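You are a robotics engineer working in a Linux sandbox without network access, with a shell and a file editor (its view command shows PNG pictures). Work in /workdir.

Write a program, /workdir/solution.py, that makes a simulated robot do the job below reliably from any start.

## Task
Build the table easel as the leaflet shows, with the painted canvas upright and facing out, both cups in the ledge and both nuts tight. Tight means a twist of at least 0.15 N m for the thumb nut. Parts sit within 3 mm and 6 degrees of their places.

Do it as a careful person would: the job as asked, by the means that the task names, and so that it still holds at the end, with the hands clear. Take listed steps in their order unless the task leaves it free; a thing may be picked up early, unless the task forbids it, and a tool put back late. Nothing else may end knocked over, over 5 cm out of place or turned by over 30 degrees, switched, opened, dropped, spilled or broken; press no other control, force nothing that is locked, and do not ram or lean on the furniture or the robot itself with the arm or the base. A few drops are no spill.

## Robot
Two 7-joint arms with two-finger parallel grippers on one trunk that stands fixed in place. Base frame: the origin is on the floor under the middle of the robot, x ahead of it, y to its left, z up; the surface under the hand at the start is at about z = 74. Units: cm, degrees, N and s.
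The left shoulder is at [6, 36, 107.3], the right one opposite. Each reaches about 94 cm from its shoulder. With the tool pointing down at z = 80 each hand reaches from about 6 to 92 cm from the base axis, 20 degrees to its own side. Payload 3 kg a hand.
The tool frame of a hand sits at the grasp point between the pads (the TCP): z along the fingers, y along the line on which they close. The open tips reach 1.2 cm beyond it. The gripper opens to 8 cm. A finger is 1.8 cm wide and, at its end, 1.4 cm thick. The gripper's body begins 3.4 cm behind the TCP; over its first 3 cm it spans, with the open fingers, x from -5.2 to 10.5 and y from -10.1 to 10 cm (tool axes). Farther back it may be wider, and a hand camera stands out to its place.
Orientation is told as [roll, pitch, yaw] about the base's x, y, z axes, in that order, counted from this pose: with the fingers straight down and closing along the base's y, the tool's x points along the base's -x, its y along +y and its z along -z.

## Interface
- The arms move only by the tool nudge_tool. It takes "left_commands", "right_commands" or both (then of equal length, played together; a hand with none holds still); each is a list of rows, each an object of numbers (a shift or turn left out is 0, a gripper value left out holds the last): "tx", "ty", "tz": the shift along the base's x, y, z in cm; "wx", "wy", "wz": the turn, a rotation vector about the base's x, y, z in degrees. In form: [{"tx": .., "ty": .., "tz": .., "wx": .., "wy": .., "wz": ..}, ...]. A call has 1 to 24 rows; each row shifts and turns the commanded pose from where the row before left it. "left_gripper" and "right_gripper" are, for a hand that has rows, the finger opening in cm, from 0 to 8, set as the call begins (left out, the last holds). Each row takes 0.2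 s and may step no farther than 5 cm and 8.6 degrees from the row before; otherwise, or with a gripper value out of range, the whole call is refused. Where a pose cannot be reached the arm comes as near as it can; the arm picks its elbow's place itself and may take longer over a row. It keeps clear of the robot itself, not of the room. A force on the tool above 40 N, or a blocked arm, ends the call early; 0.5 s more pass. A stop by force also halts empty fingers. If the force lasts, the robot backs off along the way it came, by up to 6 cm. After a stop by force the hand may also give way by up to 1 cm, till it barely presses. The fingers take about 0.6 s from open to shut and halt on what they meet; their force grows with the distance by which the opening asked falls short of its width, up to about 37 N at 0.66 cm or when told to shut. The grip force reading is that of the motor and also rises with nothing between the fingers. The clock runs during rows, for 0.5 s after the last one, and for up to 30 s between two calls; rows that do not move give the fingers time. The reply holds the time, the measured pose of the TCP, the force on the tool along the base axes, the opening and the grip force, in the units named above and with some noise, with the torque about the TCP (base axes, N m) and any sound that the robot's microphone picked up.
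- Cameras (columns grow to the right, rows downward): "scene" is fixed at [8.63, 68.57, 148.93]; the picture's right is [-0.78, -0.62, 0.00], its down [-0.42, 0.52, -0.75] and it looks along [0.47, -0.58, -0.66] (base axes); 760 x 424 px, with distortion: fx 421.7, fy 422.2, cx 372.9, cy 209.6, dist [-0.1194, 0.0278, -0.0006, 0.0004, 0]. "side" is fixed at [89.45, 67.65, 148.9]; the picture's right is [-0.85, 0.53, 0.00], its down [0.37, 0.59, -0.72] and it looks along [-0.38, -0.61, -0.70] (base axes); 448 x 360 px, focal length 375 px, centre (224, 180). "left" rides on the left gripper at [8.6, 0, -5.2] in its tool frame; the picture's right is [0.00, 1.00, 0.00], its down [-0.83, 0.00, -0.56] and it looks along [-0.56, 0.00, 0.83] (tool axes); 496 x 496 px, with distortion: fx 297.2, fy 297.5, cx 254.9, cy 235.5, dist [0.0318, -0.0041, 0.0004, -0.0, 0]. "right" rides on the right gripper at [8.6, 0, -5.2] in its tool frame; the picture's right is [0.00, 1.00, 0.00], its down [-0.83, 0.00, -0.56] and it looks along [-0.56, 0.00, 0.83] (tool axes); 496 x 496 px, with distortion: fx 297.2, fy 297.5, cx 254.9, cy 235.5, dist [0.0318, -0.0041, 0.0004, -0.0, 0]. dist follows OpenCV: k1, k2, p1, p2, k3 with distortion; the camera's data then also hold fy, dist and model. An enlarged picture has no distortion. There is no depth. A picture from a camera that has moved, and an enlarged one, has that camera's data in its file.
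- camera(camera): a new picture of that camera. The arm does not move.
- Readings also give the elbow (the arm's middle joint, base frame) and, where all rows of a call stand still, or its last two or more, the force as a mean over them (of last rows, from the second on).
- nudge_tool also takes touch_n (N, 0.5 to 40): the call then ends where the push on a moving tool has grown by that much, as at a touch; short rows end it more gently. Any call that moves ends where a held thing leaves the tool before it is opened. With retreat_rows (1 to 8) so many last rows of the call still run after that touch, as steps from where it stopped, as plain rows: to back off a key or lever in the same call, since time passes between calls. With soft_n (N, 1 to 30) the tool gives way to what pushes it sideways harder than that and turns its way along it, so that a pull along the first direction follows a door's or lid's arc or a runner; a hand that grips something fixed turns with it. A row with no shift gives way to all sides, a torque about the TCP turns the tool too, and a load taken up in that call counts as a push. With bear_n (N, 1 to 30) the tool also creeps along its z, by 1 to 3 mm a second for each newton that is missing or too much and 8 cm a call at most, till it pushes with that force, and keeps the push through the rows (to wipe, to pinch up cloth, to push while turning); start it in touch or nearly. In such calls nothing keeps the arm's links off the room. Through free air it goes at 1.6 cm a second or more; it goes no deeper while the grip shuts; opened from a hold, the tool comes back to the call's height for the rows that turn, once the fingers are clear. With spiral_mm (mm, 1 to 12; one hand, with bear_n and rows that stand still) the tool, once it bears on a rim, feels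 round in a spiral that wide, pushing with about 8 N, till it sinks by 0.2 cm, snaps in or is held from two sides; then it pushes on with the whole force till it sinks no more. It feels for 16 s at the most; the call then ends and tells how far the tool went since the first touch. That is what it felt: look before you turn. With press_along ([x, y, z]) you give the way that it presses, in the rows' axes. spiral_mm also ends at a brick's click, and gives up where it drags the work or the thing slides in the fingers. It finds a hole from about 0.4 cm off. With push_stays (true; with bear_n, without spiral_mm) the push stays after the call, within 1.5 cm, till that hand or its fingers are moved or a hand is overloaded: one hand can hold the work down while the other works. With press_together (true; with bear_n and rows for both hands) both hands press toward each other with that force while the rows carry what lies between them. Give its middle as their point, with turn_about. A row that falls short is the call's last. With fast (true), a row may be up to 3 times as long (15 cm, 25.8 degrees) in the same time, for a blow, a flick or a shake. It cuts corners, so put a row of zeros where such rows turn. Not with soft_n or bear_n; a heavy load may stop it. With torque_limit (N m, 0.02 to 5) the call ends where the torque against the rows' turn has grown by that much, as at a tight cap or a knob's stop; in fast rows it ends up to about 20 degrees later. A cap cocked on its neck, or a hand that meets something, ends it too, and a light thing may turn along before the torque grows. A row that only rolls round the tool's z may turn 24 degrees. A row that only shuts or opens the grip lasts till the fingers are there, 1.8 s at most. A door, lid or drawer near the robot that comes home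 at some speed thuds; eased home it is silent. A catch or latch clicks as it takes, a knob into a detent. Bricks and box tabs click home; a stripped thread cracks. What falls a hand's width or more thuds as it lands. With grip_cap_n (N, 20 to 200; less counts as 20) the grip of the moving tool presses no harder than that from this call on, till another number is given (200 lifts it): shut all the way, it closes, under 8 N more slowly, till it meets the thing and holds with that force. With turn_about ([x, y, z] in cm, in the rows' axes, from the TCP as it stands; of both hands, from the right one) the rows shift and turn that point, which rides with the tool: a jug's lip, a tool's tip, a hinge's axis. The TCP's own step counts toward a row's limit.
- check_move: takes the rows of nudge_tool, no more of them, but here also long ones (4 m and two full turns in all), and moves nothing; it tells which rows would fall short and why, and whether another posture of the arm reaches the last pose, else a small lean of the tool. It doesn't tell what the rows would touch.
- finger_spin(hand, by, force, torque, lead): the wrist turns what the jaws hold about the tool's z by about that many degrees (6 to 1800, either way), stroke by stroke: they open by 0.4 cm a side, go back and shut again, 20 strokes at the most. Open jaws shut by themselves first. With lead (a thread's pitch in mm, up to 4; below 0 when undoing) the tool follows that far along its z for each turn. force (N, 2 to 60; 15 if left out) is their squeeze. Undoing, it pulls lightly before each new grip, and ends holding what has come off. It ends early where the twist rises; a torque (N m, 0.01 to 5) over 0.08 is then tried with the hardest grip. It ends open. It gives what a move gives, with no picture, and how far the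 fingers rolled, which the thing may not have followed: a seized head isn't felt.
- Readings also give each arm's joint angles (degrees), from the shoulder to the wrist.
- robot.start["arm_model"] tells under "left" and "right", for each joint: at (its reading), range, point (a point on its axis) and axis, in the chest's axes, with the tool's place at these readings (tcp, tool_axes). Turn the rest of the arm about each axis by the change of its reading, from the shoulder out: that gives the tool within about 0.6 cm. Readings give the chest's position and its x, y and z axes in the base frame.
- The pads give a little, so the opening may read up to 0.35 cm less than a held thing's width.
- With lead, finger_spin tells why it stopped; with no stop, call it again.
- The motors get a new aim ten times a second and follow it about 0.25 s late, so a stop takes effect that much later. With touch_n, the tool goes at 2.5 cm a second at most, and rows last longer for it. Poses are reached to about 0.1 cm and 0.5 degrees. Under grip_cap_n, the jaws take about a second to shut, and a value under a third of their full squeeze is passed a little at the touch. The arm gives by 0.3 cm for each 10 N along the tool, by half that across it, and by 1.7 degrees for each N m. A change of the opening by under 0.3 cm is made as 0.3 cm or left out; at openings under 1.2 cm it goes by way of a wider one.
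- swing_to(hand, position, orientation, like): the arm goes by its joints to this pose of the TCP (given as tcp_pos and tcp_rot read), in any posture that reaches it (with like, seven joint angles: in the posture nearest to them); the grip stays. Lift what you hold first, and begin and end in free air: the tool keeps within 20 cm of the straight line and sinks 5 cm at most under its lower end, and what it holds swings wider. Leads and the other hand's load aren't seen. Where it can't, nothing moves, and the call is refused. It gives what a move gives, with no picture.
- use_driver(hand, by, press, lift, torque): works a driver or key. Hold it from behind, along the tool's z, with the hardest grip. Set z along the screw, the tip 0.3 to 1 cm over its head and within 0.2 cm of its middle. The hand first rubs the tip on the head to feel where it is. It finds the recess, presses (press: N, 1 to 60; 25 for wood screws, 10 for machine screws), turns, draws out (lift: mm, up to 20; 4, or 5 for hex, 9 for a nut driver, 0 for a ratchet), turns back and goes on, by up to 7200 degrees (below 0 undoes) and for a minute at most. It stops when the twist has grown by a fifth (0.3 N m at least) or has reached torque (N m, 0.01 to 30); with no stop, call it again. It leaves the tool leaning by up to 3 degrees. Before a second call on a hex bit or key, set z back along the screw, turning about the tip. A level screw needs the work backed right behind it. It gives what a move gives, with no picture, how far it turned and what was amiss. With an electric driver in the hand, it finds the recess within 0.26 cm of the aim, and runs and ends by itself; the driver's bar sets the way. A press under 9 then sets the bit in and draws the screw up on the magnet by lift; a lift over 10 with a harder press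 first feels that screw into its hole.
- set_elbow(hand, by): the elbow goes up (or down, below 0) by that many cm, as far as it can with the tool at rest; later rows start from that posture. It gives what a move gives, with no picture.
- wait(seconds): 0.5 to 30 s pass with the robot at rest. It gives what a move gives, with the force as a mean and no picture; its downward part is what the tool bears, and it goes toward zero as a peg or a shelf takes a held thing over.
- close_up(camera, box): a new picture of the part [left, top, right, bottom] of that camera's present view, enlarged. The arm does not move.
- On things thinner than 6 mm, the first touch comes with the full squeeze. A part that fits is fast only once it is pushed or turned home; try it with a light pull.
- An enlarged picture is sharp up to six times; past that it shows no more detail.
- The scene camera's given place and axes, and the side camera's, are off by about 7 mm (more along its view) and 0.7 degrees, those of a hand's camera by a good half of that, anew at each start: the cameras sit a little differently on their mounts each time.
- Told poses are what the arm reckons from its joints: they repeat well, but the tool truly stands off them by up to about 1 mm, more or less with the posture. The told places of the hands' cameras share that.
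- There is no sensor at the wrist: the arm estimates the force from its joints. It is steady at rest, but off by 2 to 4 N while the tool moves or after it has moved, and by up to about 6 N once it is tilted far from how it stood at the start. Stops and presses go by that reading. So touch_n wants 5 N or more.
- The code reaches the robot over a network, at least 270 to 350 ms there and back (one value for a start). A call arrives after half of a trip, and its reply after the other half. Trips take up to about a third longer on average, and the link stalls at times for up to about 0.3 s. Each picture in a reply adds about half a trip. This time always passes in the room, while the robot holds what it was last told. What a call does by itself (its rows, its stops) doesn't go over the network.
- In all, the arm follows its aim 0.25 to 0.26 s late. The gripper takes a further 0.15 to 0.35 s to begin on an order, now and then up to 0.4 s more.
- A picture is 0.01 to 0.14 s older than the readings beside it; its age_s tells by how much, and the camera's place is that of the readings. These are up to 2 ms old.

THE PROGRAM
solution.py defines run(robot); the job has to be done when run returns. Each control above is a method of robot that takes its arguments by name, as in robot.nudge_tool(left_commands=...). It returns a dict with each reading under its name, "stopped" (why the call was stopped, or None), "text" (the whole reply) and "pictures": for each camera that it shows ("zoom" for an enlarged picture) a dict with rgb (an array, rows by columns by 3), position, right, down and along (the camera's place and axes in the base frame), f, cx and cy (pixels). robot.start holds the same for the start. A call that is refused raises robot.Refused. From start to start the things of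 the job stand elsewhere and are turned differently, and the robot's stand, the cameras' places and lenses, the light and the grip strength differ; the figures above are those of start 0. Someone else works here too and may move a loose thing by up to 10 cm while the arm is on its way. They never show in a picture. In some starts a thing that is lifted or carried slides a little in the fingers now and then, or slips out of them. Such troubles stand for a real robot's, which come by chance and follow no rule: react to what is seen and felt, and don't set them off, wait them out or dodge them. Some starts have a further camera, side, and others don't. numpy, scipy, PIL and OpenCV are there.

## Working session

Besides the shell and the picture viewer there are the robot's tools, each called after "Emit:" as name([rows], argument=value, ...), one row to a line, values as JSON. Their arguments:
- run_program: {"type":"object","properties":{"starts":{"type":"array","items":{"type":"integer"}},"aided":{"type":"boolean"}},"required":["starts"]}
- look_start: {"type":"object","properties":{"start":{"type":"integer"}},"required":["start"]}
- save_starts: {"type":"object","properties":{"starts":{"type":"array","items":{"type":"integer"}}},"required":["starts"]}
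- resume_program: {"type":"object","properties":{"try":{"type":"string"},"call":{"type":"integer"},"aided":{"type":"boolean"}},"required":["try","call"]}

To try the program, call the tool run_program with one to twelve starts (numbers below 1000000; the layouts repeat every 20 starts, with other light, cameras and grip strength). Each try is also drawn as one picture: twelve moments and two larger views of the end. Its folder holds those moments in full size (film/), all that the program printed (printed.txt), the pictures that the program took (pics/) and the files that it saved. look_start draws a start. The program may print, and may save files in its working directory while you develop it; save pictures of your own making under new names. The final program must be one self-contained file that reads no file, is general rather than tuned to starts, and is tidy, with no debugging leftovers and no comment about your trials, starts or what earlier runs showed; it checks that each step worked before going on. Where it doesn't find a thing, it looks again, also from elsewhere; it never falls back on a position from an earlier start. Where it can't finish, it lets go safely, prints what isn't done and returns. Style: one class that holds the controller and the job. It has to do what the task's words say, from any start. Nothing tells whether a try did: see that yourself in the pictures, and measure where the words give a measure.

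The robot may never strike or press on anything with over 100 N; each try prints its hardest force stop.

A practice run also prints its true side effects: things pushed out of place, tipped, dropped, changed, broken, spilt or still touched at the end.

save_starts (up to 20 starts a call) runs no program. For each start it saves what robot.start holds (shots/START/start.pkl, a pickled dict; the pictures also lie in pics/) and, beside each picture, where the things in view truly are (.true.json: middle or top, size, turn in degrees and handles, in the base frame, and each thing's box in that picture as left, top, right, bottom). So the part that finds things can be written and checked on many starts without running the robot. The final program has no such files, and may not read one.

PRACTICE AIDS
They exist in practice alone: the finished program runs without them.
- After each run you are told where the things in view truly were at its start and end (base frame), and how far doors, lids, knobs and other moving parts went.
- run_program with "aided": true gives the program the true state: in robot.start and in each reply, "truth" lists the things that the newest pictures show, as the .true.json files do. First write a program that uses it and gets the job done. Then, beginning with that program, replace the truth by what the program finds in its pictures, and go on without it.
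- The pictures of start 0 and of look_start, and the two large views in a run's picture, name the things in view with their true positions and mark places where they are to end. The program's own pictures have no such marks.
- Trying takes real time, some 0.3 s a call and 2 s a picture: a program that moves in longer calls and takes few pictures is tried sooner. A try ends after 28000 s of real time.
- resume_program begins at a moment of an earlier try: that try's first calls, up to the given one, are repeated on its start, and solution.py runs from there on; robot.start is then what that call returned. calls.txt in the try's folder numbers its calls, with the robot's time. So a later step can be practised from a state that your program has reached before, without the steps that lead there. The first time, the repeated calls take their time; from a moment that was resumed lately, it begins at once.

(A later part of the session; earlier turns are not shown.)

```bash
cd /workdir; cat src/d_find.py src/d_search.py
```

```text
    # ------------------------------------------------------------ finding the parts

    def survey(self, shift=(0, 0, 0)):
        """Pictures of the whole table from above."""
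        views = []
        for hand in HANDS:
            if not self.held(hand):
                self.park(OTHER[hand])
                for spot in SURVEY_SPOTS[hand]:
                    camera = pose(turn=18 * Y) @ TOOL_DOWN @ self.mount[hand]
                    tool = placed_at(camera, np.add(spot, shift)) @ inverse(self.mount[hand])
                    while self.strain(hand, [tool]) > 0.3 and tool[0, 3] > 50:
                        tool = shifted(tool, -2 * X)
                    self.travel(hand, tool, grip=8)
                    views.append(self.snap(hand))
        return views

    def masked(self, view, layer):
        """A layer of the view with NaN where something known stands."""
        covered = np.zeros(layer.shape, np.uint8)
        for body in self.blockers(view):
            local = apply(inverse(self.camera(view)), body.corners)
            if local[:, 2].min() > 1:
                outline = cv2.convexHull(self.project(view.lens, local).astype(np.int32))
                cv2.fillConvexPoly(covered, outline, 1)
        return np.float32(np.where(cv2.dilate(covered, np.ones((7, 7))), np.nan, layer))

    def look_up(self, view, layer, grid):
        """A layer's values where the view shows a grid of points; NaN outside the picture."""
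        pixels = self.project(view.lens, apply(inverse(self.camera(view)), grid))
        return cv2.remap(np.float32(layer), np.float32(pixels), None, cv2.INTER_LINEAR,
                         borderValue=np.nan)

    def plans(self, views, layer, height):
        """Each view's layer laid on the table's grid at a height; NaN where it is hidden."""
        return np.array([self.look_up(view, self.masked(view, layer(view)), CELLS + height * Z)
                         for view in views])

    @staticmethod
    def merged(plans, unseen=0.2):
        count = np.isfinite(plans).sum(0)
        return np.where(count, np.nansum(plans, 0) / np.maximum(count, 1), unseen).astype(np.float32)

    @staticmethod
    def stencil(solids, frame, border):
        """Weights that add up a plan inside these solids' outline and subtract it just outside."""
        outlines = [apply(frame, body.corners)[:, 1::-1] / CELL for body in solids]
        half = int(max(np.abs(outline).max() for outline in outlines) + border / CELL + 3)
        inside = np.zeros((2 * half + 1,) * 2, np.uint8)
        for outline in outlines:
            fine = np.rint((outline + half) * 16).astype(np.int32)
            cv2.fillConvexPoly(inside, cv2.convexHull(fine), 1, shift=4)
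        distance = cv2.distanceTransform(1 - inside, cv2.DIST_L2, 3) * CELL
        ring = (distance > 0.2) & (distance < border)
        return (inside / inside.sum() - ring / ring.sum()).astype(np.float32)

    @staticmethod
    def peaks(score, count, gap):
        """The places and values of a plan's highest hills."""
        tops = np.argwhere((score == cv2.dilate(score, np.ones((int(gap / CELL) | 1,) * 2)))
                           & (score > score.max() / 10))
        tops = tops[np.argsort(-score[tuple(tops.T)])[:count]]
        return [(CELLS[i, j], score[i, j]) for i, j in tops]

    @staticmethod
    def resting(model, up, yaw, spot=(0, 0, 0)):
        """The part's pose with this axis up, its middle over the spot and its foot at it."""
        frame = pose(turn=yaw * Z) @ pose(turn=180 * X if up[2] < -0.9 else swing(up, Z))
        middle, foot = apply(frame, model.middle), apply(frame, model.corners)[:, 2].min()
        return shifted(frame, np.subtract(spot, [*middle[:2], foot]))

    def matches(self, model, up, plan, allowed, border=1.0, yaws=None, count=4):
        """The best places for the part's outline in a plan, each with its score."""
        if yaws is None:
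            yaws = np.linspace(0, 360, 2 * int(12 + 2 * model.size), endpoint=False)
        found = []
        for yaw in yaws:
            kernel = self.stencil(model.solids, self.resting(model, up, yaw), border)
            score = cv2.filter2D(plan, -1, kernel, borderType=cv2.BORDER_REPLICATE) * allowed
            found += [(value, yaw, spot) for spot, value in self.peaks(score, count, 3)]
        chosen = []
        for value, yaw, spot in sorted(found, key=lambda match: -match[0]):
            if len(chosen) < count and value > 0.3 and not any(
                    length(spot - s) < 2 and abs((yaw - y + 180) % 360 - 180) < 25 + 400 * (
                        len(model.turns) > 4) for _, y, s in chosen):
                chosen.append((value, yaw, spot))
        return chosen

    def nearest_views(self, views, point, count=3):
        def offside(view):
            pixel = self.project(view.lens, apply(inverse(self.camera(view)), point))
            return length(pixel - np.array(view.warm.shape[::-1]) * [0.5, 0.4])
        return sorted(views, key=offside)[:count]

    def fit_guess(self, kind, place, views):
        """Fits a part from a guessed place; it lies level unless it leans on something."""
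        model = SHAPES[kind]
        views = self.nearest_views(views, apply(place, model.middle))
        level = self.fit(new_thing(kind, place), views, [0.4, 0.4, 0.04, 0.1, 0.1, 3])
        if level.support > 0.8:
            return level
        leaning = self.fit(new_thing(kind, place), views, [0.4, 0.4, 0.4, 4, 4, 3])
        sunk = any(corner[2] < self.surface_under(corner) - 0.4
                   for corner in apply(leaning.place, model.corners))
        return leaning if leaning.found > 1.2 * level.found and not sunk else level

    def find_furniture(self, views):
        """Finds the table's green top, the parts board on it and the leaflet behind that."""
        green = self.merged(self.plans(views, lambda view: view.green, TABLE_TOP), 0)
        patches = ndimage.label(ndimage.binary_opening(green > 0.6, iterations=3))[0]
        large = (np.bincount(patches.ravel()) * CELL ** 2 > 100)[patches] & (patches > 0)
        if not large.any():
            raise RuntimeError("the table is not in view")
        found = self.matches(SHAPES["board"], Z, 1 - green, self.hull_of(large), 3, range(-120, -59))
        if not found:
            raise RuntimeError("the parts board is not in view")
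        _, yaw, spot = found[0]
        self.board = self.add_thing("board", pose(spot + TABLE_TOP * Z, yaw * Z))
        self.locate(self.board, self.nearest_views(views, self.board.place[:3, 3], 6),
                    [0.7, 0.7, 0.02, 0.01, 0.01, 0.7], needed=0)
        self.table = self.hull_of(large | self.near_board(5))
        white = self.merged(self.plans(views, self.whiteness, TABLE_TOP), 0)
        foot = Record(solids=[prism(rectangle(0, 0, 42, 6), 0, 1)], middle=np.zeros(3), turns=[0],
                      corners=np.zeros((1, 3)))
        found = self.matches(foot, Z, 1 - green + white, self.table, 3, range(-120, -59, 2))
        for _, yaw, spot in found:
            if apply(inverse(self.board.place), spot)[1] > 18:
                self.add_thing("leaflet", pose(spot + TABLE_TOP * Z, yaw * Z) @ pose(-3 * Y))
                break

    @staticmethod
    def hull_of(cells):
        outline = cv2.convexHull(np.argwhere(cells)[:, ::-1].astype(np.int32))
        return cv2.fillConvexPoly(np.zeros(GRID_SIZE, np.uint8), outline, 1)

    @staticmethod
    def whiteness(view):
        return ((view.brightness > 160) | (view.warmth > 0.08)) & ~view.warm & ~view.green

    def find_cloths(self, views):
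        """Adds the bulky things that lie on the table beside the board."""
        green = self.merged(self.plans(views, lambda view: view.green, TABLE_TOP), 1)
        covered = np.uint8((green < 0.3) & ~self.near_board(1)) * self.table
        disc = cv2.getStructuringElement(cv2.MORPH_ELLIPSE, (int(8 / CELL),) * 2)
        patches, count = ndimage.label(cv2.morphologyEx(covered, cv2.MORPH_OPEN, disc))
        for number in range(1, count + 1):
            outline = cv2.boxPoints(cv2.minAreaRect(np.float32(CELLS[patches == number, :2])))
            self.add_thing("cloth", pose(TABLE_TOP * Z), shape([prism(outline, 0, 4.5, (0, 1))]))

    def near_board(self, margin):
        """The cells of the table's grid that lie within a margin round the board."""
        local = np.abs(apply(inverse(self.board.place), CELLS))
        return (local[..., 0] < 41 + margin) & (local[..., 1] < 15 + margin)

    def missing(self, kind):
        return SHAPES[kind].count - sum(thing.kind == kind for thing in self.things)

    def spot_parts(self, kind, views):
        """Adds the parts of this kind that the survey shows and that aren't known yet."""
        model, guesses, count = SHAPES[kind], [], 3 + 2 * self.missing(kind)
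        allowed, yaws = cv2.dilate(self.table, np.ones((9, 9))), [0] if kind == "nut" else None
        for up in model.rests:
            top = TABLE_TOP + BOARD_THICKNESS + np.ptp(model.corners @ up)
            if kind == "canvas":
                plan = self.merged(self.plans(views, self.whiteness, top)) ** 2
                allowed, yaws = self.near_board(10), range(0, 180, 3)
            else:
                plan = self.merged(self.plans(views, lambda view: view.warm, top - 0.3))
            for value, yaw, spot in self.matches(model, up, plan, allowed, yaws=yaws, count=count):
                guesses.append((value, self.resting(model, up, yaw,
                                                    spot + self.surface_under(spot) * Z)))
        fits = []
        for value, place in sorted(guesses, key=lambda guess: -guess[0])[:count + 2]:
            fit = self.fit_guess(kind, place, views)
            fits.append((value * fit.support ** 2 * fit.found, fit))
        for _, fit in sorted(fits, key=lambda rated: -rated[0]):
            if self.missing(kind) and fit.support > 0.45 and self.is_vacant(model, fit.place):
                self.add_thing(kind, self.facing_out(fit.place, views) if kind == "canvas"
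                               else fit.place)

    def facing_out(self, place, views):
        """The canvas's pose with the more colourful of its faces as the front."""
        def colourfulness(frame):
            points = apply(frame, [(x, -0.8, z) for x in range(-5, 6) for z in range(2, 13)])
            for view in sorted(views, key=lambda view: (inverse(frame) @ view.told)[1, 3]):
                eye = self.camera(view)[:3, 3]
                pixels = self.project(view.lens, apply(inverse(self.camera(view)), points))
                seen = ((pixels > 0) & (pixels < view.warm.shape[::-1])).all(1)
                seen &= ~self.hidden(points, eye, self.blockers(view), 0.3)
                if seen.mean() > 0.6 and unit(eye - points[0]) @ frame[:3, 1] < -0.2:
                    columns, rows = pixels[seen].astype(int).T
                    return view.greenness[rows, columns].std()
            return 0.05

        return max((place, place @ HALF_TURN), key=colourfulness)

    def is_vacant(self, model, place):
        """Whether the part could be at this place without lying inside another one or the table."""
        core = apply(place, (model.corners + 2 * model.middle) / 3)
        return self.clearance(core, self.obstacles([self.board])) > -0.1

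    def glints(self, views):
        """Places where something small and grey, such as a steel cup, stands out on the table."""
        def corners(view):
            strength = cv2.cornerMinEigenVal(view.brightness / np.median(view.brightness), 5)
            return np.sqrt(strength.clip(0)) * (1 - cv2.dilate(np.uint8(view.warm), np.ones((9, 9))))

        plans = self.plans(views, corners, TABLE_TOP + 2.7)
        seen = np.isfinite(plans)
        blurred = np.array([cv2.GaussianBlur(plan, (0, 0), 1 / CELL) for plan in np.nan_to_num(plans)])
        score = np.exp(self.merged(np.where(seen, np.log(blurred + 1e-3), np.nan), -7))
        score -= cv2.medianBlur(cv2.resize(score, None, fx=0.2, fy=0.2), 5).repeat(5, 0).repeat(5, 1) * 2
        spots = self.peaks(score * cv2.dilate(self.table, np.ones((13, 13))), 8, 5)
        return [spot + self.surface_under(spot) * Z for spot, _ in spots]

    def spot_cups(self, views):
        """Takes a close look at each glint, till both cups are known."""
        for spot in self.glints(views):
            room = self.clearance(np.array([spot + 1.6 * Z]), self.obstacles([self.board]), 0)
            if self.missing("cup") and room > 0.5:
                self.examine_glint(spot)

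    def best_cup(self, spot, view):
        """The fit of a cup that stands, lies or leans on the board's edge near this spot."""
        levels = list({self.surface_under(spot + (x, y, 0)) for x, y in circle(0, 0, 3, 8)})
        guesses, lean = [(Z, 0)] * 10 + [(X, yaw) for yaw in range(0, 180, 8)], 0.5
        if len(levels) > 1:
            guesses, lean = guesses + [(unit(3 * Z + X), yaw) for yaw in range(0, 360, 15)], 10
        foot = np.array([*spot[:2], np.mean(levels)])
        places = [self.resting(SHAPES["cup"], up, yaw, foot + pose(turn=137 * k * Z)[:3, 0])
                  for k, (up, yaw) in enumerate(guesses)]
        for slack, keep in ((0.9, 5), (0.4, 2), (0.2, 1)):
            fits = [self.fit(new_thing("cup", place), [view],
                             [slack, slack, 0.1 + lean / 30, lean, lean, 8]) for place in places]
            fits.sort(key=lambda fit: -fit.support * min(1, fit.found / 30)
                      - 0.3 * self.is_steel(fit.place, view))
            places = [fit.place for fit in fits[:keep]]
        return fits[0]

    def examine_glint(self, spot):
        """Adds a cup if there is one at this spot; a slanting look tells which end is open."""
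        hand, model = self.nearest_hand(spot), SHAPES["cup"]
        around = apply(pose(spot), prism(rectangle(0, 0, 5, 5), 0, 3.6).corners)
        self.park(OTHER[hand])
        views = [self.look_at(hand, around, 22)]
        fit = self.best_cup(spot, views[0])
        if fit.support < 0.3 or not self.is_steel(fit.place, views[0]):
            return
        axis = fit.place[:3, 2] * np.sign(fit.place[0, 2])
        yaw = np.degrees(np.arctan2(axis[1], axis[0])) * (abs(axis[2]) < 0.7)
        for turn in (0, 180, 60):
            views.append(self.look_at(hand, around, 22, yaw + turn, -15))
            fit = self.fit(new_thing("cup", fit.place), views, [0.3, 0.3, 0.4, 3, 3, 3])
            sight = unit(self.camera(views[-1])[:3, 3] - apply(fit.place, model.middle))
            place = fit.place if sight @ fit.place[:3, 2] > 0 else fit.place @ CUP_FLIP
            if fit.support < 0.4 or not self.is_vacant(model, place):
                return
            if sight @ place[:3, 2] > 0.35:
                place = place if self.is_mouth(place, views[-1]) else place @ CUP_FLIP
                self.add_thing("cup", frame_of(place[:3, 3], place[:3, 2], Z + X / 1000))
                return

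    def is_steel(self, place, view):
        """Whether the view is colourless and has bright and dark spots where the cup would be."""
        middle = apply(inverse(self.camera(view)) @ place, SHAPES["cup"].middle)
        disc = [middle + (x, y, 0) for radius in (0.3, 0.6, 0.9, 1.2) for x, y in circle(0, 0, radius)]
        pixels = self.project(view.lens, np.array(disc)).T[::-1]
        coloured, brightness = (ndimage.map_coordinates(np.float32(layer), pixels, order=1)
                                for layer in (view.green | view.warm, view.brightness))
        return coloured.mean() < 0.1 and np.percentile(brightness, 95) > 1.27 * np.percentile(brightness, 15)

    def is_mouth(self, place, view):
        """Whether the cup's upper end has a thin, bright rim; its bottom is an even mirror."""
        rings = [[(x, y, 3.4) for x, y in circle(0, 0, r)] for r in np.linspace(1.25, 1.55, 7)]
        pixels = self.project(view.lens, apply(inverse(self.camera(view)) @ place, rings))
        values = np.log(ndimage.map_coordinates(view.brightness, pixels.T[::-1], order=1) + 5)
        return np.median((values[:, 2:] - values[:, :-2]).max(1)) > 0.2

    # ------------------------------------------------------------ searching for a dropped part

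    def views_round(self, points, distance):
        """Slanting pictures of these points from all sides."""
        views = []
        for hand in HANDS:
            self.park(OTHER[hand])
            for yaw in (30, 90, 150):
                with contextlib.suppress(RuntimeError):
                    views.append(self.look_at(hand, points, distance, -SIDE[hand] * yaw, -4))
        return views

    def unexplained(self, kind, view):
        """A layer: 1 at this kind's colour, -2 at other colours, 0 where something known is."""
        coloured = np.uint8(self.whiteness(view) if kind == "canvas" else view.warm)
        coloured = cv2.morphologyEx(coloured, cv2.MORPH_CLOSE, np.ones((7, 7)))
        return np.nan_to_num(self.masked(view, 3.0 * coloured - 2))

    def lumps(self, kind, views, frame, *ranges):
        """The largest unknown bodies of this kind's colour that rest on something, as points."""
        grid = apply(frame, np.moveaxis(np.mgrid[ranges], 0, 3))
        flat = grid.reshape(-1, grid.shape[2], 3)
        layers = np.nan_to_num([self.look_up(view, self.unexplained(kind, view), flat) for view in views])
        votes = ((layers > 0).sum(0) * (layers >= 0).all(0)).reshape(grid.shape[:3])
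        labels, _ = ndimage.label(votes > 1)
        weights = np.bincount(labels.ravel(), (votes.ravel() - 1).clip(0) ** 2)
        lumps = [grid[(labels == label) & (votes > 1)] for label in np.argsort(-weights)[:8]]
        return [lump for lump in lumps if len(lump) > 20 and self.clearance(lump, self.obstacles()) < 1][:3]

    def outline_poses(self, kind, views, lump):
        """Poses in which the part's outline best covers what is unexplained in the views."""
        model, random = SHAPES[kind], self.random
        faces = model.solids[0].faces - model.middle
        normals = np.cross(faces[:, 1] - faces[:, 0], faces[:, 2] - faces[:, 0])
        pick = random.choice(len(faces), 250, p=length(normals) / length(normals).sum())
        points = (random.dirichlet((1, 1, 1), 250)[..., None] * faces[pick]).sum(1)
        layers = [cv2.GaussianBlur(self.unexplained(kind, view), (0, 0), 2) for view in views]
        middles, turns = random.choice(lump, 1200), Rotation.random(1200, random).as_matrix()
        scores = np.full(1200, -np.inf)
        for width in np.geomspace(1, 0.05, 70):
            moved = middles + random.normal(0, 1.5 * width, middles.shape)
            turned = Rotation.from_rotvec(random.normal(0, width / 3, middles.shape)).as_matrix() @ turns
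            cloud, values = points @ turned.transpose(0, 2, 1) + moved[:, None], 0
            for view, layer in zip(views, layers):
                facing = np.abs(unit(view.told[:3, 3] - lump.mean(0)) @ turned @ unit(normals[pick]).T)
                values += (np.nan_to_num(self.look_up(view, layer, cloud)) * facing).mean(1)
            better = values > scores
            middles[better], turns[better], scores[better] = moved[better], turned[better], values[better]
        return [frame_of(middles[k], turns[k, :, 2], turns[k, :, 0]) @ pose(-model.middle)
                for k in np.argsort(-scores) if scores[k] > scores.max() / 2]

    def identify(self, kind, views, lump):
        """Adds a part of this kind if one, in any pose, fits the lump."""
        model, places = SHAPES[kind], []
        for place in self.outline_poses(kind, views, lump):
            twins = [place @ pose(turn=turn * Z) for turn in model.turns]
            place = max(twins, key=lambda twin: max(twin[2, :3] @ up for up in model.rests))
            if len(places) < 70 and all(length(shift) + length(turn) / 15 > 1.7 for shift, turn in (
                    difference(place @ pose(model.middle), other @ pose(model.middle)) for other in places)):
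                places.append(place)
        for slack, keep in ((0.4, 6), (0.2, 2), (0.1, 1)):
            fits = [self.fit(new_thing(kind, place), views, [slack] * 3 + [15 * slack] * 3)
                    for place in places]
            fits = sorted(fits, key=lambda fit: -fit.support ** 2 * fit.found)[:keep]
            places = [fit.place for fit in fits]
        if fits and fits[0].support > 0.45 and self.is_vacant(model, places[0]):
            self.add_thing(kind, places[0])

    def search(self, survey):
        """Searches the easel, then the table, for missing parts that may lie anyhow."""
        for kind, on_easel in itertools.product(KINDS[2:-1], (True, False)):
            if not self.missing(kind):
                continue
            if on_easel:
                views = self.views_round(apply(self.base.place, WORK_SPACE.corners), 36)
                lumps = self.lumps(kind, views, self.base.place, *np.s_[-18:18:0.4, -16:16:0.4, 0:28:0.4])
            else:
                lumps = self.lumps(kind, survey, self.board.place, *np.s_[-48:48:0.5, -24:20:0.5, 0:6:0.5])
            for lump in lumps:
                if self.missing(kind):
                    self.identify(kind, self.views_round(lump, 28), lump)
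```

```bash
cd /workdir; cat src/e_plan.py src/g_job.py src/h_build.py
```

```text
    # ------------------------------------------------------------ planning

    def effort(self, hand, tool, opening, bodies, rise=0):
        """The cost of bringing the open hand to this pose, from behind and from above."""
        points = self.hand_points(opening)
        swept = np.concatenate([apply(tool, points - back * Z) for back in (0, 2, 5, BACK_OFF)]
                               + [apply(tool, points) + up * Z for up in np.arange(2, rise + 4, 2)])
        room = self.clearance(swept, [body for body in bodies if body.owner is not self.board], 0)
        ground = self.clearance(swept, [body for body in bodies if body.owner is self.board])
        if room < 0.1 or ground < -0.2:
            return np.inf
        tools = [tool, tool @ pose(-BACK_OFF * Z)] + [shifted(tool, (rise + 4) * Z)] * (rise > 0)
        return 0.4 / room + self.strain(hand, tools, bodies)

    def ways_to_take(self, thing, holds):
        """Each hand and hold that can take the thing, with its cost, cheapest first."""
        bodies, ways = self.obstacles([thing]), []
        for hand, hold in itertools.product(HANDS, holds):
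            tool = self.where(thing) @ hold.frame
            for play in (1.6, 0.9) if tool[2, 2] < -0.5 else ():
                cost = self.effort(hand, tool, hold.width + play, bodies) + (1.6 - play)
                failures = sum(h == hand and frame is hold.frame for h, frame in self.holds_failed)
                ways.append(Record(thing=thing, hand=hand, cost=cost + hold.dislike + failures,
                                   hold=Record(**{**vars(hold), "play": play})))
                if cost < 1.5:
                    break
        return sorted((way for way in ways if way.cost < np.inf), key=lambda way: way.cost)

    def odd_hold(self, model):
        """A hold at any slant near one of the usual ones, and maybe a little askew."""
        hold, random = self.random.choice(model.lifts + model.grasps), self.random
        skew = random.normal(0, 12, 3) * (1, 0, 1)
        slide = random.uniform(-0.25, 0.25) * np.ptp(model.corners, axis=0)
        slide *= np.abs(hold.frame[:3, 1]) < 0.01
        frame = (shifted(hold.frame, slide) @ pose(0.6 * Z, random.uniform(0, 360) * Y)
                 @ pose(turn=skew) @ pose(-0.6 * Z, 180 * random.integers(2) * Z))
        return Record(frame=frame, across=hold.across, width=hold.width, dislike=length(skew) / 8)

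    def odd_way(self, thing):
        """A way to take a part that lies awkwardly, or None."""
        own, bodies, ways = self.bodies(thing.shape.solids, thing.place), self.obstacles([self.board]), []
        for _ in range(20000):
            hold = self.odd_hold(thing.shape)
            tool = thing.place @ hold.frame
            pads = apply(tool, [[(0, s * (hold.width / 2 - 0.3), 0.6)] for s in (-1, 1)])
            if (tool[2, 2] < -0.5 and all(self.clearance(pad, own) < -0.12 for pad in pads)
                    and self.clearance(apply(tool, self.hand_points(hold.width + 0.9)), bodies) > 0.1):
                ways += self.ways_to_take(thing, [hold])
                if len(ways) > 25:
                    break
        return min(ways, key=lambda way: way.cost, default=None)

    def way_to_seat(self, thing, hand, hold, seat, known):
        """The cost of seating the part with this hold, and the turn of the seat that suits it."""
        bodies, options = self.obstacles([thing]), []
        for turn in thing.shape.turns:
            goal = seat @ pose(turn=turn * Z)
            key = (hand, *np.rint(10.1 * goal @ hold.frame).astype(int).flat)
            if key not in known:
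                known[key] = self.effort(hand, self.base.place @ goal @ hold.frame,
                                         hold.width + 1, bodies, thing.shape.lead)
            options.append((known[key], goal))
        return min(options, key=lambda option: option[0])

    def direct_way(self, things, seat, known):
        """The cheapest way for one hand to take one of these parts to the seat, or None."""
        best = None
        for way in (way for thing in things for way in self.ways_to_take(thing, thing.shape.grasps)):
            limit = best.cost if best else 6
            if way.cost < limit:
                cost, way.seat = self.way_to_seat(way.thing, way.hand, way.hold, seat, known)
                way.cost += cost
                best = way if way.cost < limit else best
        return best

    def handover_way(self, things, seat, known):
        """The cheapest way for one hand to lift a part and the other to seat it, or None."""
        things, options = [thing for thing in things if thing.kind in HANDED_OVER], []
        for way in (way for thing in things for way in self.ways_to_take(thing, thing.shape.lifts)):
            giver = self.bodies(gripper_solids(way.hold.width + 1), way.hold.frame)
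            for hold in way.thing.shape.grasps:
                points = apply(hold.frame, self.hand_points(hold.width + hold.play))
                room = self.clearance(points, giver, -np.inf)
                if room > 0.15 and hold.frame[:3, 2] @ way.hold.frame[:3, 2] < 0.7:
                    cost, goal = self.way_to_seat(way.thing, OTHER[way.hand], hold, seat, known)
                    options.append((way.cost + cost + 0.3 / room, way, hold, goal))
        for cost, way, hold, goal in sorted(options, key=lambda option: option[0])[:6]:
            way.meeting = self.meeting_place(way, hold) if cost < np.inf else None
            if way.meeting is not None:
                way.second_hold, way.seat = hold, goal
                return way
        return None

    def meeting_place(self, way, hold):
        """A pose of the part in the air at which the second hand can take it over, or None."""
        first, second = way.hold.frame[:3, 2], hold.frame[:3, 2]
        across = first - second + 0.05 * (hold.frame[:3, 3] - way.hold.frame[:3, 3])
        to_part = inverse(frame_of(way.thing.shape.middle, -first - second, across))
        upright = frame_of((0, 0, 0), Z, -SIDE[way.hand] * Y)
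        bodies, best = self.obstacles([way.thing]), (2.5, None)
        x = np.clip(self.board.place[0, 3], 50, 56)
        options = itertools.product((96, 102, 108), (-4, 6), (0, -30, 30, -60, 60), (0, -25, 25))
        for dislike, (z, y, yaw, lean) in sorted(
                ((o[0] - 96) / 40 + abs(o[2]) / 300 + abs(o[3]) / 200, o) for o in options):
            place = pose((x, y, z), yaw * Z) @ pose(turn=lean * Y) @ upright @ to_part
            room = self.clearance(apply(place, self.part_points[way.thing.kind]), bodies, enough=4)
            cost = dislike if room >= 4 else np.inf
            for hand, grip in ((way.hand, way.hold), (OTHER[way.hand], hold)):
                if cost < best[0] - 0.3:
                    cost += self.effort(hand, place @ grip.frame, grip.width + 2, bodies)
                else:
                    cost = np.inf
            best = min(best, (cost, place), key=lambda option: option[0])
        return best[1]

    def free_places(self, thing, near, turns=(0,), up=None, tight=False):
        """Places on the board, clear of the other things, nearest to a point first.

        Unless they may be tight, they leave room to work round the easel.
        """
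        bodies = self.obstacles([thing, self.board])
        bodies += self.bodies([FOOTPRINT if tight else WORK_SPACE], self.site())
        now = self.where(thing)
        if up is None:
            up = self.rests_of(thing)[0]
        level = pose(turn=swing(now[:3, :3] @ up, Z)) @ now
        yaw = heading(level @ inverse(self.resting(thing.shape, up, 0)))
        options = []
        for x, y, turn in itertools.product(range(-38, 39, 2), range(-12, 13, 2), turns):
            spot = apply(self.board.place, (x, y, BOARD_THICKNESS))
            place = self.resting(thing.shape, up, yaw + turn, spot)
            on_board = np.abs(apply(inverse(self.board.place) @ place, thing.shape.corners))
            if (on_board[:, :2] < (40, 14)).all():
                room = self.clearance(apply(place, self.part_points[thing.kind]), bodies, 0, 5)
                if room > (0.8 if tight else 2):
                    options.append((length(spot - near) - 6 * room + abs(turn) / 30, turn, place))
        chosen = []
        for _, turn, place in sorted(options, key=lambda option: option[0]):
            if all(turn != t or length(place[:3, 3] - p[:3, 3]) > 5 for t, p in chosen):
                chosen.append((turn, place))
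                yield place

    def rests_of(self, thing):
        """The part's axes that can point up, the one that now does so first."""
        return sorted(thing.shape.rests, key=lambda axis: -self.where(thing)[2, :3] @ axis)

    def ways_to_carry(self, thing, places):
        """For each of these places that one hand can move the thing to, the cheapest way."""
        bodies = self.obstacles([thing])
        takes = self.ways_to_take(thing, thing.shape.lifts + thing.shape.grasps)
        twins = [pose(turn=turn * Z) for turn in thing.shape.turns]
        for place in places if takes else ():
            best, tried = Record(cost=6), 0
            for way in takes:
                twin = min(twins, key=lambda twin: (place @ twin @ way.hold.frame)[2, 2].round(1))
                tool = place @ twin @ way.hold.frame
                if way.cost + 0.5 < best.cost and tool[2, 2] < -0.5 and tried < 12:
                    cost, tried = self.effort(way.hand, tool, way.hold.width + 1.2, bodies), tried + 1
                    if cost < 2 and way.cost + cost < best.cost:
                        best = Record(**{**vars(way), "cost": way.cost + cost}, place=place, twin=twin)
            if best.cost < 6:
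                yield best

    def way_to_carry(self, thing, places):
        return next(self.ways_to_carry(thing, places), None)

    def staging_ways(self, thing, seat, up):
        """Ways to set the part down, with this axis up, between where it lies and its seat."""
        round_foot = abs(up[2]) == 1 and len(thing.shape.turns) > 4
        near = (thing.place[:3, 3] + apply(self.base.place, seat[:3, 3] * [3, 0, 0])) / 2
        places = self.free_places(thing, near, range(-135, 181, 180 if round_foot else 45), up)
        return self.ways_to_carry(thing, list(itertools.islice(places, 60)))

    def staging_way(self, things, seat, known):
        """A way to move one of these parts to where there is a cheap way on to the seat."""
        best = (np.inf, None)
        for rest, plan in itertools.product(range(len(things[0].shape.rests)),
                                            (self.direct_way, self.handover_way)):
            for thing in things:
                lying = thing.place
                for way in self.staging_ways(thing, seat, self.rests_of(thing)[rest]):
                    thing.place = way.place
                    onward = way.cost + 1 < best[0] and plan([thing], seat, known)
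                    thing.place = lying
                    if onward and way.cost + onward.cost < best[0]:
                        best = (way.cost + onward.cost, way)
                    if best[0] < 2.5:
                        break
            if best[1]:
                break
        return best[1]

    def freeing_way(self, things):
        """A way to give one of these parts a handier rest, or an open place that both hands reach."""
        middle = self.base.place[:3, 3] - 30 * Y
        for thing in things:
            for up in thing.shape.rests:
                turned, away = thing.place[2, :3] @ up < 0.7, length(thing.place[:3, 3] - middle)
                places = (place for place in self.free_places(thing, middle, range(-135, 181, 45), up)
                          if turned or length(place[:3, 3] - middle) < away - 4)
                way = self.way_to_carry(thing, itertools.islice(places, 60))
                if way:
                    return way
                if not turned:
                    break
        return None

    def clearing_way(self, things):
        """A way to move a part from beside these ones or, if they lie free, from beside the easel."""
        bodies = [body for thing in things for body in self.bodies(thing.shape.solids, thing.place)]
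        if any(self.ways_to_take(thing, thing.shape.lifts + thing.shape.grasps) for thing in things):
            bodies = self.bodies([WORK_SPACE], self.base.place)

        def gap(thing, place):
            return self.clearance(apply(place, self.part_points[thing.kind]), bodies, 0, 7)

        others = [other for kind in KINDS[2:] if kind != things[0].kind for other in self.loose(kind)]
        for other in sorted(others, key=lambda other: gap(other, other.place)):
            way = gap(other, other.place) < 5 and self.way_to_carry(other, (
                place for place in self.free_places(other, other.place[:3, 3])
                if gap(other, place) > gap(other, other.place) + 1.9))
            if way:
                return way
        return None

    # ------------------------------------------------------------ the job

    def take_stock(self, views, kinds):
        """Brings the list of loose things up to date from a survey."""
        afresh = not self.board
        if afresh:
            self.find_furniture(views)
        for thing in [thing for kind in kinds for thing in self.loose(kind)]:
            nearest = self.nearest_views(views, apply(thing.place, thing.shape.middle))
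            fit = self.fit(thing, nearest, [0.1, 0.1, 0.05, 0.5, 0.5, 1], search=False)
            if fit.support < (0.25 if thing.kind == "cup" else 0.55) and fit.expected > 8:
                self.forget(thing)
        for kind in kinds:
            if self.missing(kind) and kind != "cup":
                self.spot_parts(kind, views)
        if self.missing("base") and not afresh:
            self.things.append(self.base)
        self.base = next(iter(self.loose("base")), None)
        if afresh:
            self.find_cloths(views)
        for kind in ("canvas", "base"):
            if self.missing(kind):
                raise RuntimeError(f"the {kind} was not found")
        if self.loose("canvas") and not self.loose("holder"):
            self.add_thing("holder", self.loose("canvas")[0].place)
        if "cup" in kinds:
            self.spot_cups(views)

    def look_round(self, shift):
        """Surveys the table; the first time, the cameras are measured as well."""
        views = self.survey(shift)
        if len(self.calibrated) < 2:
            self.take_stock(views, ("canvas", "base", "rail"))
            for hand in HANDS:
                if hand not in self.calibrated:
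                    self.calibrate(hand)
            self.things, self.board = [], None
        self.take_stock(views, KINDS)
        return views

    def find_parts(self):
        """Looks for the parts from up to three sides; any still hidden may show later."""
        for shift in SURVEY_SHIFTS[:3]:
            if any(self.missing(kind) for kind in KINDS):
                self.look_round(shift)

    def site(self):
        """The base's place for the build: on the board, between the parts, facing the robot."""
        board = self.board.place
        back = np.clip(52 - board[0, 3], -4.5, 4.5)
        return board @ pose((-3, back, BOARD_THICKNESS))

    def loose_in(self, space, frame, kinds):
        zone = self.bodies([space], frame)
        return [thing for kind in kinds for thing in self.loose(kind)
                if self.clearance(apply(thing.place, self.part_points[kind]), zone, 0) < 1]

    def clear(self, space, frame, kinds):
        """Moves the loose parts of these kinds that lie in a space to free places."""
        for thing in self.loose_in(space, frame, kinds):
            way = self.way_to_carry(thing, self.free_places(thing, thing.place[:3, 3]))
            if way:
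                self.carry(way)
            else:
                self.salvage(thing)

    def position_base(self):
        """Clears the site and puts the base on it."""
        self.clear(WORK_SPACE, self.site(), ("cup", "nut"))
        self.clear(FOOTPRINT, self.site(), KINDS[2:])
        shift, turn = difference(self.base.place, self.site())
        if length(shift) > 1.5 or length(turn) > 4 or abs(shift[2]) > 0.2:
            way = self.way_to_carry(self.base, [self.site()])
            if not way:
                raise RuntimeError("no hand can move the base")
            self.carry(way)
        hand = self.nearest_hand(self.base.place[:3, 3])
        self.park(OTHER[hand])
        view = self.look_at(hand, self.corners_of(self.base), 32)
        self.locate(self.base, [view], [0.3, 0.3, 0.05, 0.1, 0.1, 2])

    def seated(self, seat):
        return next((thing for thing in self.things if thing.seat is seat), None)

    def do_step(self, kind, seat):
        """Fits one part. Till the rail holds the canvas, a knock may have thrown that off."""
        if kind == "rail" and not self.seated(seat):
            self.do_step("canvas", dict(STEPS)["canvas"])
        self.clear(FOOTPRINT, self.base.place, [other for other in KINDS[2:] if other != kind])
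        thing = self.seated(seat) or self.mount_part(kind, seat)
        if kind == "nut":
            self.tighten(thing)
        self.inspect(thing)

    def free_hands(self):
        """Puts down whatever the hands hold, and takes them out of the way."""
        for hand in sorted(HANDS, key=lambda hand: bool(self.held(hand))):
            thing = self.held(hand)
            if thing and self.opening(hand) < thing.width - 0.6:
                self.forget(thing)
            if self.held(hand):
                self.lay_down(hand)
            elif self.clearance(apply(self.tool(hand), self.hand_points(self.opening(hand))),
                                self.obstacles(hands=[OTHER[hand]])) < 1.5:
                self.let_go(hand)
            self.park(hand)

    def persist(self, step, *arguments):
        """Does a step; after trouble, looks over the table and tries again. Tells if it worked."""
        self.holds_used = []
        for shift in [None, *SURVEY_SHIFTS[::-1]]:
            self.holds_failed = list(self.holds_used)
            try:
                if shift:
                    self.free_hands()
                    self.search(self.look_round(shift))
                step(*arguments)
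                return True
            except Exception as trouble:
                print(f"Trouble: {trouble}.")
        return False

    def build(self):
        """Does the leaflet's steps in their order, and ends with the hands empty and clear."""
        jobs = [("find the parts", self.find_parts), ("put the base in place", self.position_base)]
        jobs += [(f"fit the {kind}", self.do_step, kind, seat) for kind, seat in STEPS]
        while jobs and self.persist(*jobs[0][1:]):
            jobs.pop(0)
        if not self.persist(self.free_hands):
            jobs.append(("take the hands clear",))
        print("Not done: " + ", ".join(job[0] for job in jobs) if jobs else "The easel is built.")


def run(robot):
    EaselBuilder(robot).build()
```

```bash
cd /workdir; cat src/f_handle.py
```

```text
    # ------------------------------------------------------------ looking closely

    def viewpoint(self, hand, point, distance, yaw, pitch):
        """The tool's pose that has the point in the clear part of the camera's view."""
        tool = pose(turn=yaw * Z) @ pose(turn=pitch * Y) @ TOOL_DOWN
        return shifted(tool, point - apply(tool @ self.mount[hand], distance * unit([0, -0.14, 1])))

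    def look_at(self, hand, points, distance, yaw=0, pitch=18, without=None):
        """A picture of these points from the reachable viewpoint that is nearest the one asked."""
        bodies, middle = self.obstacles([self.held(hand)], [OTHER[hand]]), points.mean(0)
        screens = [body for body in bodies if body.owner is not without
                   and body.corners[:, 2].max() > points[:, 2].max() + 2]
        options = []
        for turn, lower in itertools.product(range(-180, 180, 30), (0, 16, 32, -16)):
            tool = self.viewpoint(hand, middle, distance, yaw + turn, pitch - lower)
            covered = self.hidden(points, (tool @ self.mount[hand])[:3, 3], screens, 0).mean()
            options.append((abs(turn) / 60 + abs(lower) / 20 + 8 * covered, tool))
        for _, tool in sorted(options, key=lambda option: option[0]):
            if (self.clearance(apply(tool, self.hand_points(8)), bodies) > 2
                    and self.strain(hand, [tool], bodies) < 1.2):
                self.travel(hand, tool, grip=None if self.held(hand) else 8)
                return self.snap(hand, points, 2)
        raise RuntimeError(f"the {hand} hand has no viewpoint")

    def corners_of(self, thing):
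        return apply(self.where(thing), thing.shape.corners)

    def nearest_hand(self, point):
        return min(HANDS, key=lambda hand: length((point - self.arms[hand]["point"][0])[:2]))

    def best_fit(self, thing, views, slack, axes=np.eye(4)):
        """The fit next to the known place or, if that one is poor, a better one from farther off."""
        result = self.fit(thing, views, slack, axes, search=False)
        for enough, widening, gain in ((0.93, 1, 1), (0.75, 4, 1.15)):
            if result.supports[-1] < enough:
                wider = self.fit(thing, views, np.multiply(slack, widening), axes)
                result = wider if wider.found > gain * result.found else result
        return result

    def locate(self, thing, views, slack, axes=np.eye(4), needed=0.4):
        """Corrects the thing's place from pictures, the last of which has to show it there."""
        result = self.best_fit(thing, views, slack, axes)
        if result.supports[-1] < needed * (0.7 if thing.kind == "cup" else 1):
            if thing.carrier is None and thing is not self.base:
                self.forget(thing)
            raise RuntimeError(f"the {thing.kind} is not where it was expected")
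        thing.place = result.place

    def find_easel(self, views, slack, without=None):
        """Corrects the base's place from it and the ledge and rail on it; tells if they showed."""
        parts = [thing for thing in self.things if thing.kind in ("ledge", "rail")
                 and thing.carrier == "base" and thing is not without]
        model = joined([(self.base.shape, np.eye(4))] + [(part.shape, part.place) for part in parts])
        origin = self.base.place[:3, 3]
        height = self.surface_under(origin) + np.clip(origin[2] - self.surface_under(origin), -0.2, 0.2)
        level = pose([*origin[:2], height], heading(self.base.place) * Z)
        result = self.best_fit(new_thing("easel", level, None, model, (self.base, *parts)), views,
                               [slack, slack, 0.1, 0.1, 0.1, 4 * slack])
        showed = result.supports[-1] > 0.4 and result.found > 20
        if showed:
            self.base.place = result.place
        return showed

    def calibrate(self, hand):
        """Measures how the camera sits on the hand, from views of one part from all sides."""
        self.park(OTHER[hand])
        thing = min(self.loose("base") + self.loose("rail"), key=lambda t: (
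            length((t.place[:3, 3] - self.arms[hand]["point"][0])[:2]) - 1.5 * t.shape.size))
        views = [self.look_at(hand, self.corners_of(thing), distance, -SIDE[hand] * yaw, pitch)
                 for distance, yaw, pitch in
                 [(30, -60, 10), (38, 0, 30), (26, 0, -5), (30, 90, 18), (28, 170, 10)]]
        for slack in (0.5, 0.2):
            result = self.fit(thing, views, [slack] * 3 + [2] * 3, calibrate=True)
            if min(result.supports) < 0.45:
                raise RuntimeError(f"the views of the {thing.kind} disagree")
            thing.place = result.place
            self.mount_error[hand] = self.mount_error[hand] @ result.remount
        self.calibrated.add(hand)

    # ------------------------------------------------------------ taking and letting go

    def set_grip(self, hand, opening):
        self.follow(hand, [], grip=opening, rest=6)

    def reach_for(self, hand, thing, hold):
        """Brings the open fingers round a thing, looking at it on the way."""
        views = []
        for back, slack in ((BACK_OFF, 0.5), (3.5, 0.2)):
            goal = self.where(thing) @ hold.frame @ pose(-back * Z)
            if views:
                self.move(hand, goal)
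            else:
                self.travel(hand, goal, grip=hold.width + hold.play)
            views.append(self.snap(hand, self.corners_of(thing), 1.5))
            if thing.carrier in HANDS:
                self.locate(thing, views, [slack / 2] * 3 + [1] * 3, thing.place @ hold.frame)
            else:
                self.locate(thing, views, [slack, slack, 0.15, 1, 1, 8 * slack])
        goal = self.where(thing) @ hold.frame
        self.move(hand, goal @ pose(-1.5 * Z), step=1)
        self.follow(hand, [goal], step=0.4, touch_n=8)
        if length(self.tool(hand)[:3, 3] - goal[:3, 3]) > 0.45:
            raise RuntimeError(f"the fingers met something on their way round the {thing.kind}")

    def take(self, hand, thing, hold):
        """Closes a hand on a thing that lies in the room or is in the other hand."""
        self.holds_used.append((hand, hold.frame))
        self.reach_for(hand, thing, hold)
        self.set_grip(hand, 0)
        if not -0.55 < self.opening(hand) - hold.width < 0.3:
            self.set_grip(hand, hold.width + hold.play)
            raise RuntimeError(f"the fingers did not close on the {thing.kind}")
        giver = thing.carrier
        self.hand_to(hand, thing)
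        self.centre_in_hand(thing, hold)
        if giver:
            self.let_go(giver)
            self.park(giver)
        else:
            self.move(hand, shifted(self.tool(hand), 4 * Z), step=1.5)
        self.check_hold(hand)

    @staticmethod
    def centre_in_hand(thing, hold):
        """The pads set the part square and midway between them."""
        across = thing.place[:3, :3] @ hold.across
        place = pose(turn=swing(across, np.sign(across[1]) * Y)) @ thing.place
        thing.place = shifted(place, -(place @ hold.frame)[1, 3] * Y)
        thing.width = hold.width

    def check_hold(self, hand):
        """Measures how the part sits in the fingers; it may have slid."""
        thing = self.held(hand)
        if self.opening(hand) < thing.width - 0.6:
            raise RuntimeError(f"the {thing.kind} slipped out of the fingers")
        view = self.snap(hand, self.corners_of(thing))
        self.locate(thing, [view], [0.15, 0.06, 0.15, 0.4, 2, 0.4])

    def let_go(self, hand):
        """Opens the fingers a little and draws them back."""
        self.set_grip(hand, self.opening(hand) + 1.2)
        self.move(hand, self.tool(hand) @ pose(-BACK_OFF * Z), step=2)

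    def move(self, hand, goal, step=2.5):
        """A short, straight move through free air."""
        stopped = self.follow(hand, [goal], step=step)
        if stopped:
            raise RuntimeError(f"the {hand} hand was stopped ({stopped})")

    def set_down(self, hand, place, gap=0):
        """Lowers the held thing till it touches or is a gap above this place, and lets it go."""
        thing = self.held(hand)
        goal = shifted(place, gap * Z) @ inverse(thing.place)
        self.travel(hand, shifted(goal, 0.8 * Z))
        self.follow(hand, [shifted(goal, -0.2 * Z)], step=0.15, touch_n=5)
        self.hand_to(None, thing)
        thing.place = placed_at(thing.place, [*thing.place[:2, 3], place[2, 3]])
        self.let_go(hand)

    def lay_down(self, hand):
        """Gets rid of a held part at a free place on the board, in a stable pose if it can."""
        thing = self.held(hand)
        self.move(hand, shifted(self.tool(hand), 2 * Z))
        view = self.snap(hand, self.corners_of(thing))
        self.locate(thing, [view], [0.3, 0.06, 0.3, 0.4, 4, 0.4], needed=0)
        held_as, bodies = thing.place, self.obstacles([thing])
        rests = [(held_as @ pose(turn=turn * Z), up)
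                 for turn in thing.shape.turns for up in thing.shape.rests]
        rests.sort(key=lambda rest: rest[0][2, :3] @ rest[1])
        rests = rests[:2] + [(held_as, self.where(thing)[2, :3])]
        for (thing.place, up), tight in itertools.product(rests, (False, True)):
            places = self.free_places(thing, self.where(thing)[:3, 3], (0, 90, -90, 180), up, tight)
            for place, gap in itertools.product(itertools.islice(places, 60), (0, 0.6, 1.2)):
                tool = shifted(place, gap * Z) @ inverse(thing.place)
                if self.effort(hand, tool, thing.width + 1.2, bodies) < 3:
                    return self.set_down(hand, place, gap)
        self.follow(hand, [shifted(self.tool(hand), -35 * Z)], step=0.5, touch_n=5)
        self.forget(thing)
        return self.let_go(hand)

    def carry(self, way):
        """Moves a thing to another place on the board."""
        self.park(OTHER[way.hand])
        self.take(way.hand, way.thing, way.hold)
        way.thing.place = way.thing.place @ inverse(way.twin)
        self.travel(way.hand, shifted(way.place, 1.5 * Z) @ inverse(way.thing.place))
        self.check_hold(way.hand)
        self.set_down(way.hand, way.place)

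    def salvage(self, thing):
        """Takes an awkwardly lying part by any hold and lays it down; tells if there was a hold."""
        way = self.odd_way(thing)
        if way:
            self.park(OTHER[way.hand])
            self.take(way.hand, thing, way.hold)
            self.lay_down(way.hand)
        return bool(way)

    # ------------------------------------------------------------ putting a part in its place

    def hover(self, thing, seat, gap):
        """The tool's pose that has the held part this far over the mouth of its seat."""
        return shifted(self.base.place @ seat, (thing.shape.lead + gap) * Z) @ inverse(thing.place)

    def guides(self, kind, seat):
        """What a part has to meet, where that isn't the base itself, and at which points."""
        uprights = [thing for thing in self.things if thing.kind == "upright"]
        if kind == "nut":
            stud = new_thing("stud", pose((seat[0, 3], 0, 2.6)), "base", parts=uprights)
            return [(stud, seat[:3, 3])]
        if kind in ("ledge", "rail"):
            return [(thing, apply(thing.place, 20 * Z)) for thing in uprights]
        return [(thing, apply(seat, x * X)) for thing in self.things if thing.kind == "ledge"
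                for x in {"canvas": (-7, 7), "cup": (0,)}.get(kind, ())]

    def find_seat(self, kind, seat, views, slack):
        """Finds the easel in the views, and corrects the seat for the play of the parts on it."""
        showed, found = self.find_easel(views, slack), []
        for guide, point in self.guides(kind, seat):
            lean = 0.4 * (guide.kind != "stud")
            result = self.fit(guide, views, [0.12, 0.12, 0.06, lean, lean, 2 * lean])
            if result.support > 0.35 and result.found > 8:
                found.append((point, apply(result.place @ inverse(guide.place), point)))
        if not showed and not found:
            raise RuntimeError("the easel is not where it was expected")
        if len(found) == 2:
            seat = seat @ pose(turn=Z * swing(*np.diff(found, axis=0)[0]))
        return shifted(seat, np.diff(found, axis=1).mean(0)[0]) if found else seat

    def line_up(self, hand, seat):
        """Brings the held part over its seat, with both in the same pictures; returns the seat."""
        thing, views, found = self.held(hand), [], seat
        for (back, aside), slack in zip((*thing.shape.peeks, (0, 0)), (0.3, 0.1, 0.05)):
            goal = self.hover(thing, pose(-aside * Y) @ found, 0.6) @ pose(-back * Z)
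            if views:
                self.move(hand, goal)
            else:
                self.travel(hand, goal)
            if back:
                self.check_hold(hand)
            if back and thing.kind in ("rail", "nut", "cup"):
                views += [self.snap(hand, apply(self.base.place, [point]), 2.5)
                          for _, point in self.guides(thing.kind, seat)]
            views.append(self.snap(hand))
            found = self.find_seat(thing.kind, seat, views, slack)
        self.settle(hand, self.hover(thing, found, 0.4))
        return found

    def shortfall(self, thing, seat):
        """How far a part is above its seat, at its higher end."""
        place = inverse(self.base.place) @ self.where(thing)
        return place[2, 3] - seat[2, 3] + thing.shape.span * abs(place[2, 0])

    def lower(self, hand, seat, beyond, force):
        """Lowers the held part to its seat and this far beyond, or till it meets this force."""
        thing = self.held(hand)
        for gap in [*np.arange(self.shortfall(thing, seat) - 3, 0, -3), -beyond]:
            goal = self.hover(thing, seat, gap - thing.shape.lead)
            if self.follow(hand, [goal], step=0.3 if gap > 0 else 0.2, touch_n=force):
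                return
            if gap != -beyond:
                self.check_hold(hand)

    def press(self, hand, force, rows, **options):
        """Bears down on the held part for the time of so many rows."""
        stopped = self.follow(hand, [], rest=rows, bear_n=force, press_along=[0, 0, -1], **options)
        if "passed its limit" in (stopped or ""):
            raise RuntimeError(f"something is in the way of the {self.held(hand).kind}")

    def push_home(self, hand, seat):
        """Puts the part into its seat; tells if it went in.

        Pressing on the ledge's ends would lever it up again. A rail that rides on a corner of
        the canvas is raised and moved towards that corner.
        """
        thing = self.held(hand)
        for feel in (False, True, False):
            if thing.kind in ("ledge", "cup"):
                self.lower(hand, seat, -0.05, 6)
            else:
                self.lower(hand, seat, 0.2, 8)
                if feel and self.shortfall(thing, seat) > thing.shape.lead / 2 + 0.1:
                    self.press(hand, 12, 4, spiral_mm=4)
                self.press(hand, 15, 8)
            self.check_hold(hand)
            if self.shortfall(thing, seat) < 0.35:
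                return True
            if thing.kind == "rail" and self.shortfall(thing, seat) < 1:
                seat = seat @ pose(0.13 * np.sign(self.where(thing)[2, 0]) * X)
                self.move(hand, self.hover(thing, seat, -2), step=0.5)
        return False

    def fetch(self, kind, seat):
        """Gets a part of this kind into a hand that can seat it; returns that hand and the seat."""
        for _ in range(4):
            if self.missing(kind):
                raise RuntimeError(f"a {kind} is missing")
            things, known = self.loose_in(FOOTPRINT, self.base.place, [kind]) or self.loose(kind), {}
            way = self.direct_way(things, seat, known) or self.handover_way(things, seat, known)
            if way:
                break
            way = (self.staging_way(things, seat, known) or self.freeing_way(things)
                   or self.clearing_way(things))
            if way:
                self.carry(way)
            elif not any(self.salvage(thing) for thing in things):
                raise RuntimeError(f"no hand can take the {kind} where it lies")
        else:
            raise RuntimeError(f"there is no way to take the {kind}")
        self.park(OTHER[way.hand])
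        self.take(way.hand, way.thing, way.hold)
        if not hasattr(way, "meeting"):
            return way.hand, way.seat
        self.travel(way.hand, way.meeting @ inverse(way.thing.place))
        self.check_hold(way.hand)
        self.take(OTHER[way.hand], way.thing, way.second_hold)
        return OTHER[way.hand], way.seat

    def start_nut(self, hand, seat):
        """Slips the nut over the stud's tip, down to where the thread takes it."""
        nut = self.held(hand)
        self.lower(hand, seat, -0.65, 6)
        self.press(hand, 6, 4)
        if self.shortfall(nut, seat) > 0.9:
            self.press(hand, 8, 4, spiral_mm=3)
        self.check_hold(hand)
        return self.shortfall(nut, seat) < 0.9

    def spin(self, hand, degrees):
        """Turns the nut between the jaws; returns whether the twist reached the torque."""
        stopped = self.act("finger_spin", hand=hand, by=degrees, lead=1, force=20, torque=NUT_TORQUE)
        return "torque" in (stopped or "")

    def tighten(self, nut):
        """Runs a started nut down till the twist has twice reached the torque."""
        ways = self.ways_to_take(nut, nut.shape.grasps)
        if not ways:
            raise RuntimeError("no hand can reach the nut")
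        hand, hold, stops = ways[0].hand, ways[0].hold, 0
        self.park(OTHER[hand])
        self.reach_for(hand, nut, hold)
        for _ in range(10):
            stops += self.spin(hand, 900)
            view = self.snap(hand, self.corners_of(nut))
            self.locate(nut, [view], [0.15, 0.15, 0.2, 0.5, 0.5, 0.01])
            if stops == 2:
                return self.let_go(hand)
            point = apply(self.where(nut), hold.frame[:3, 3])
            self.settle(hand, frame_of(point, -Z, self.tool(hand)[:3, 0]))
        raise RuntimeError("the nut does not come tight")

    def mount_part(self, kind, seat):
        """Fetches a part, puts it in its seat and lets it go; returns the part."""
        hand, goal = self.fetch(kind, seat)
        thing = self.held(hand)
        for _ in range(3):
            found = self.line_up(hand, goal)
            if (self.start_nut if kind == "nut" else self.push_home)(hand, found):
                break
            self.move(hand, self.hover(thing, found, 2), step=1)
        else:
            raise RuntimeError(f"the {thing.kind} did not go in")
        self.hand_to("base", thing)
        thing.place, thing.seat = thing.place @ inverse(goal) @ seat, seat
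        if kind == "nut":
            self.spin(hand, 360)
        self.let_go(hand)
        return thing

    def inspect(self, thing):
        """Checks that a part sits in its seat; one that doesn't counts as loose again."""
        hand = min(HANDS, key=lambda hand: length((self.tool(hand) - self.where(thing))[:3, 3]))
        views = [self.snap(hand)]
        for yaw in (0, 60, -60, None):
            thing.place = thing.seat
            self.find_easel(views, 0.25, thing)
            self.locate(thing, views, [0.15, 0.15, 0.15, 1, 1, 1], needed=0)
            result = self.fit(thing, views, [0.05, 0.05, 0.05, 0.5, 0.5, 0.5], search=False)
            shift, turn = difference(thing.seat, thing.place)
            if (result.support > 0.45 and result.found > 10 and length(turn) < 6
                    and max(length(shift), self.shortfall(thing, thing.seat)) < 0.45):
                thing.place = thing.seat
                return
            if yaw is not None:
                self.park(OTHER[hand])
                views.append(self.look_at(hand, self.corners_of(thing), 28, yaw, 0, thing))
        self.hand_to(None, thing)
        thing.seat = None
        raise RuntimeError(f"the {thing.kind} is not in its seat")
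```

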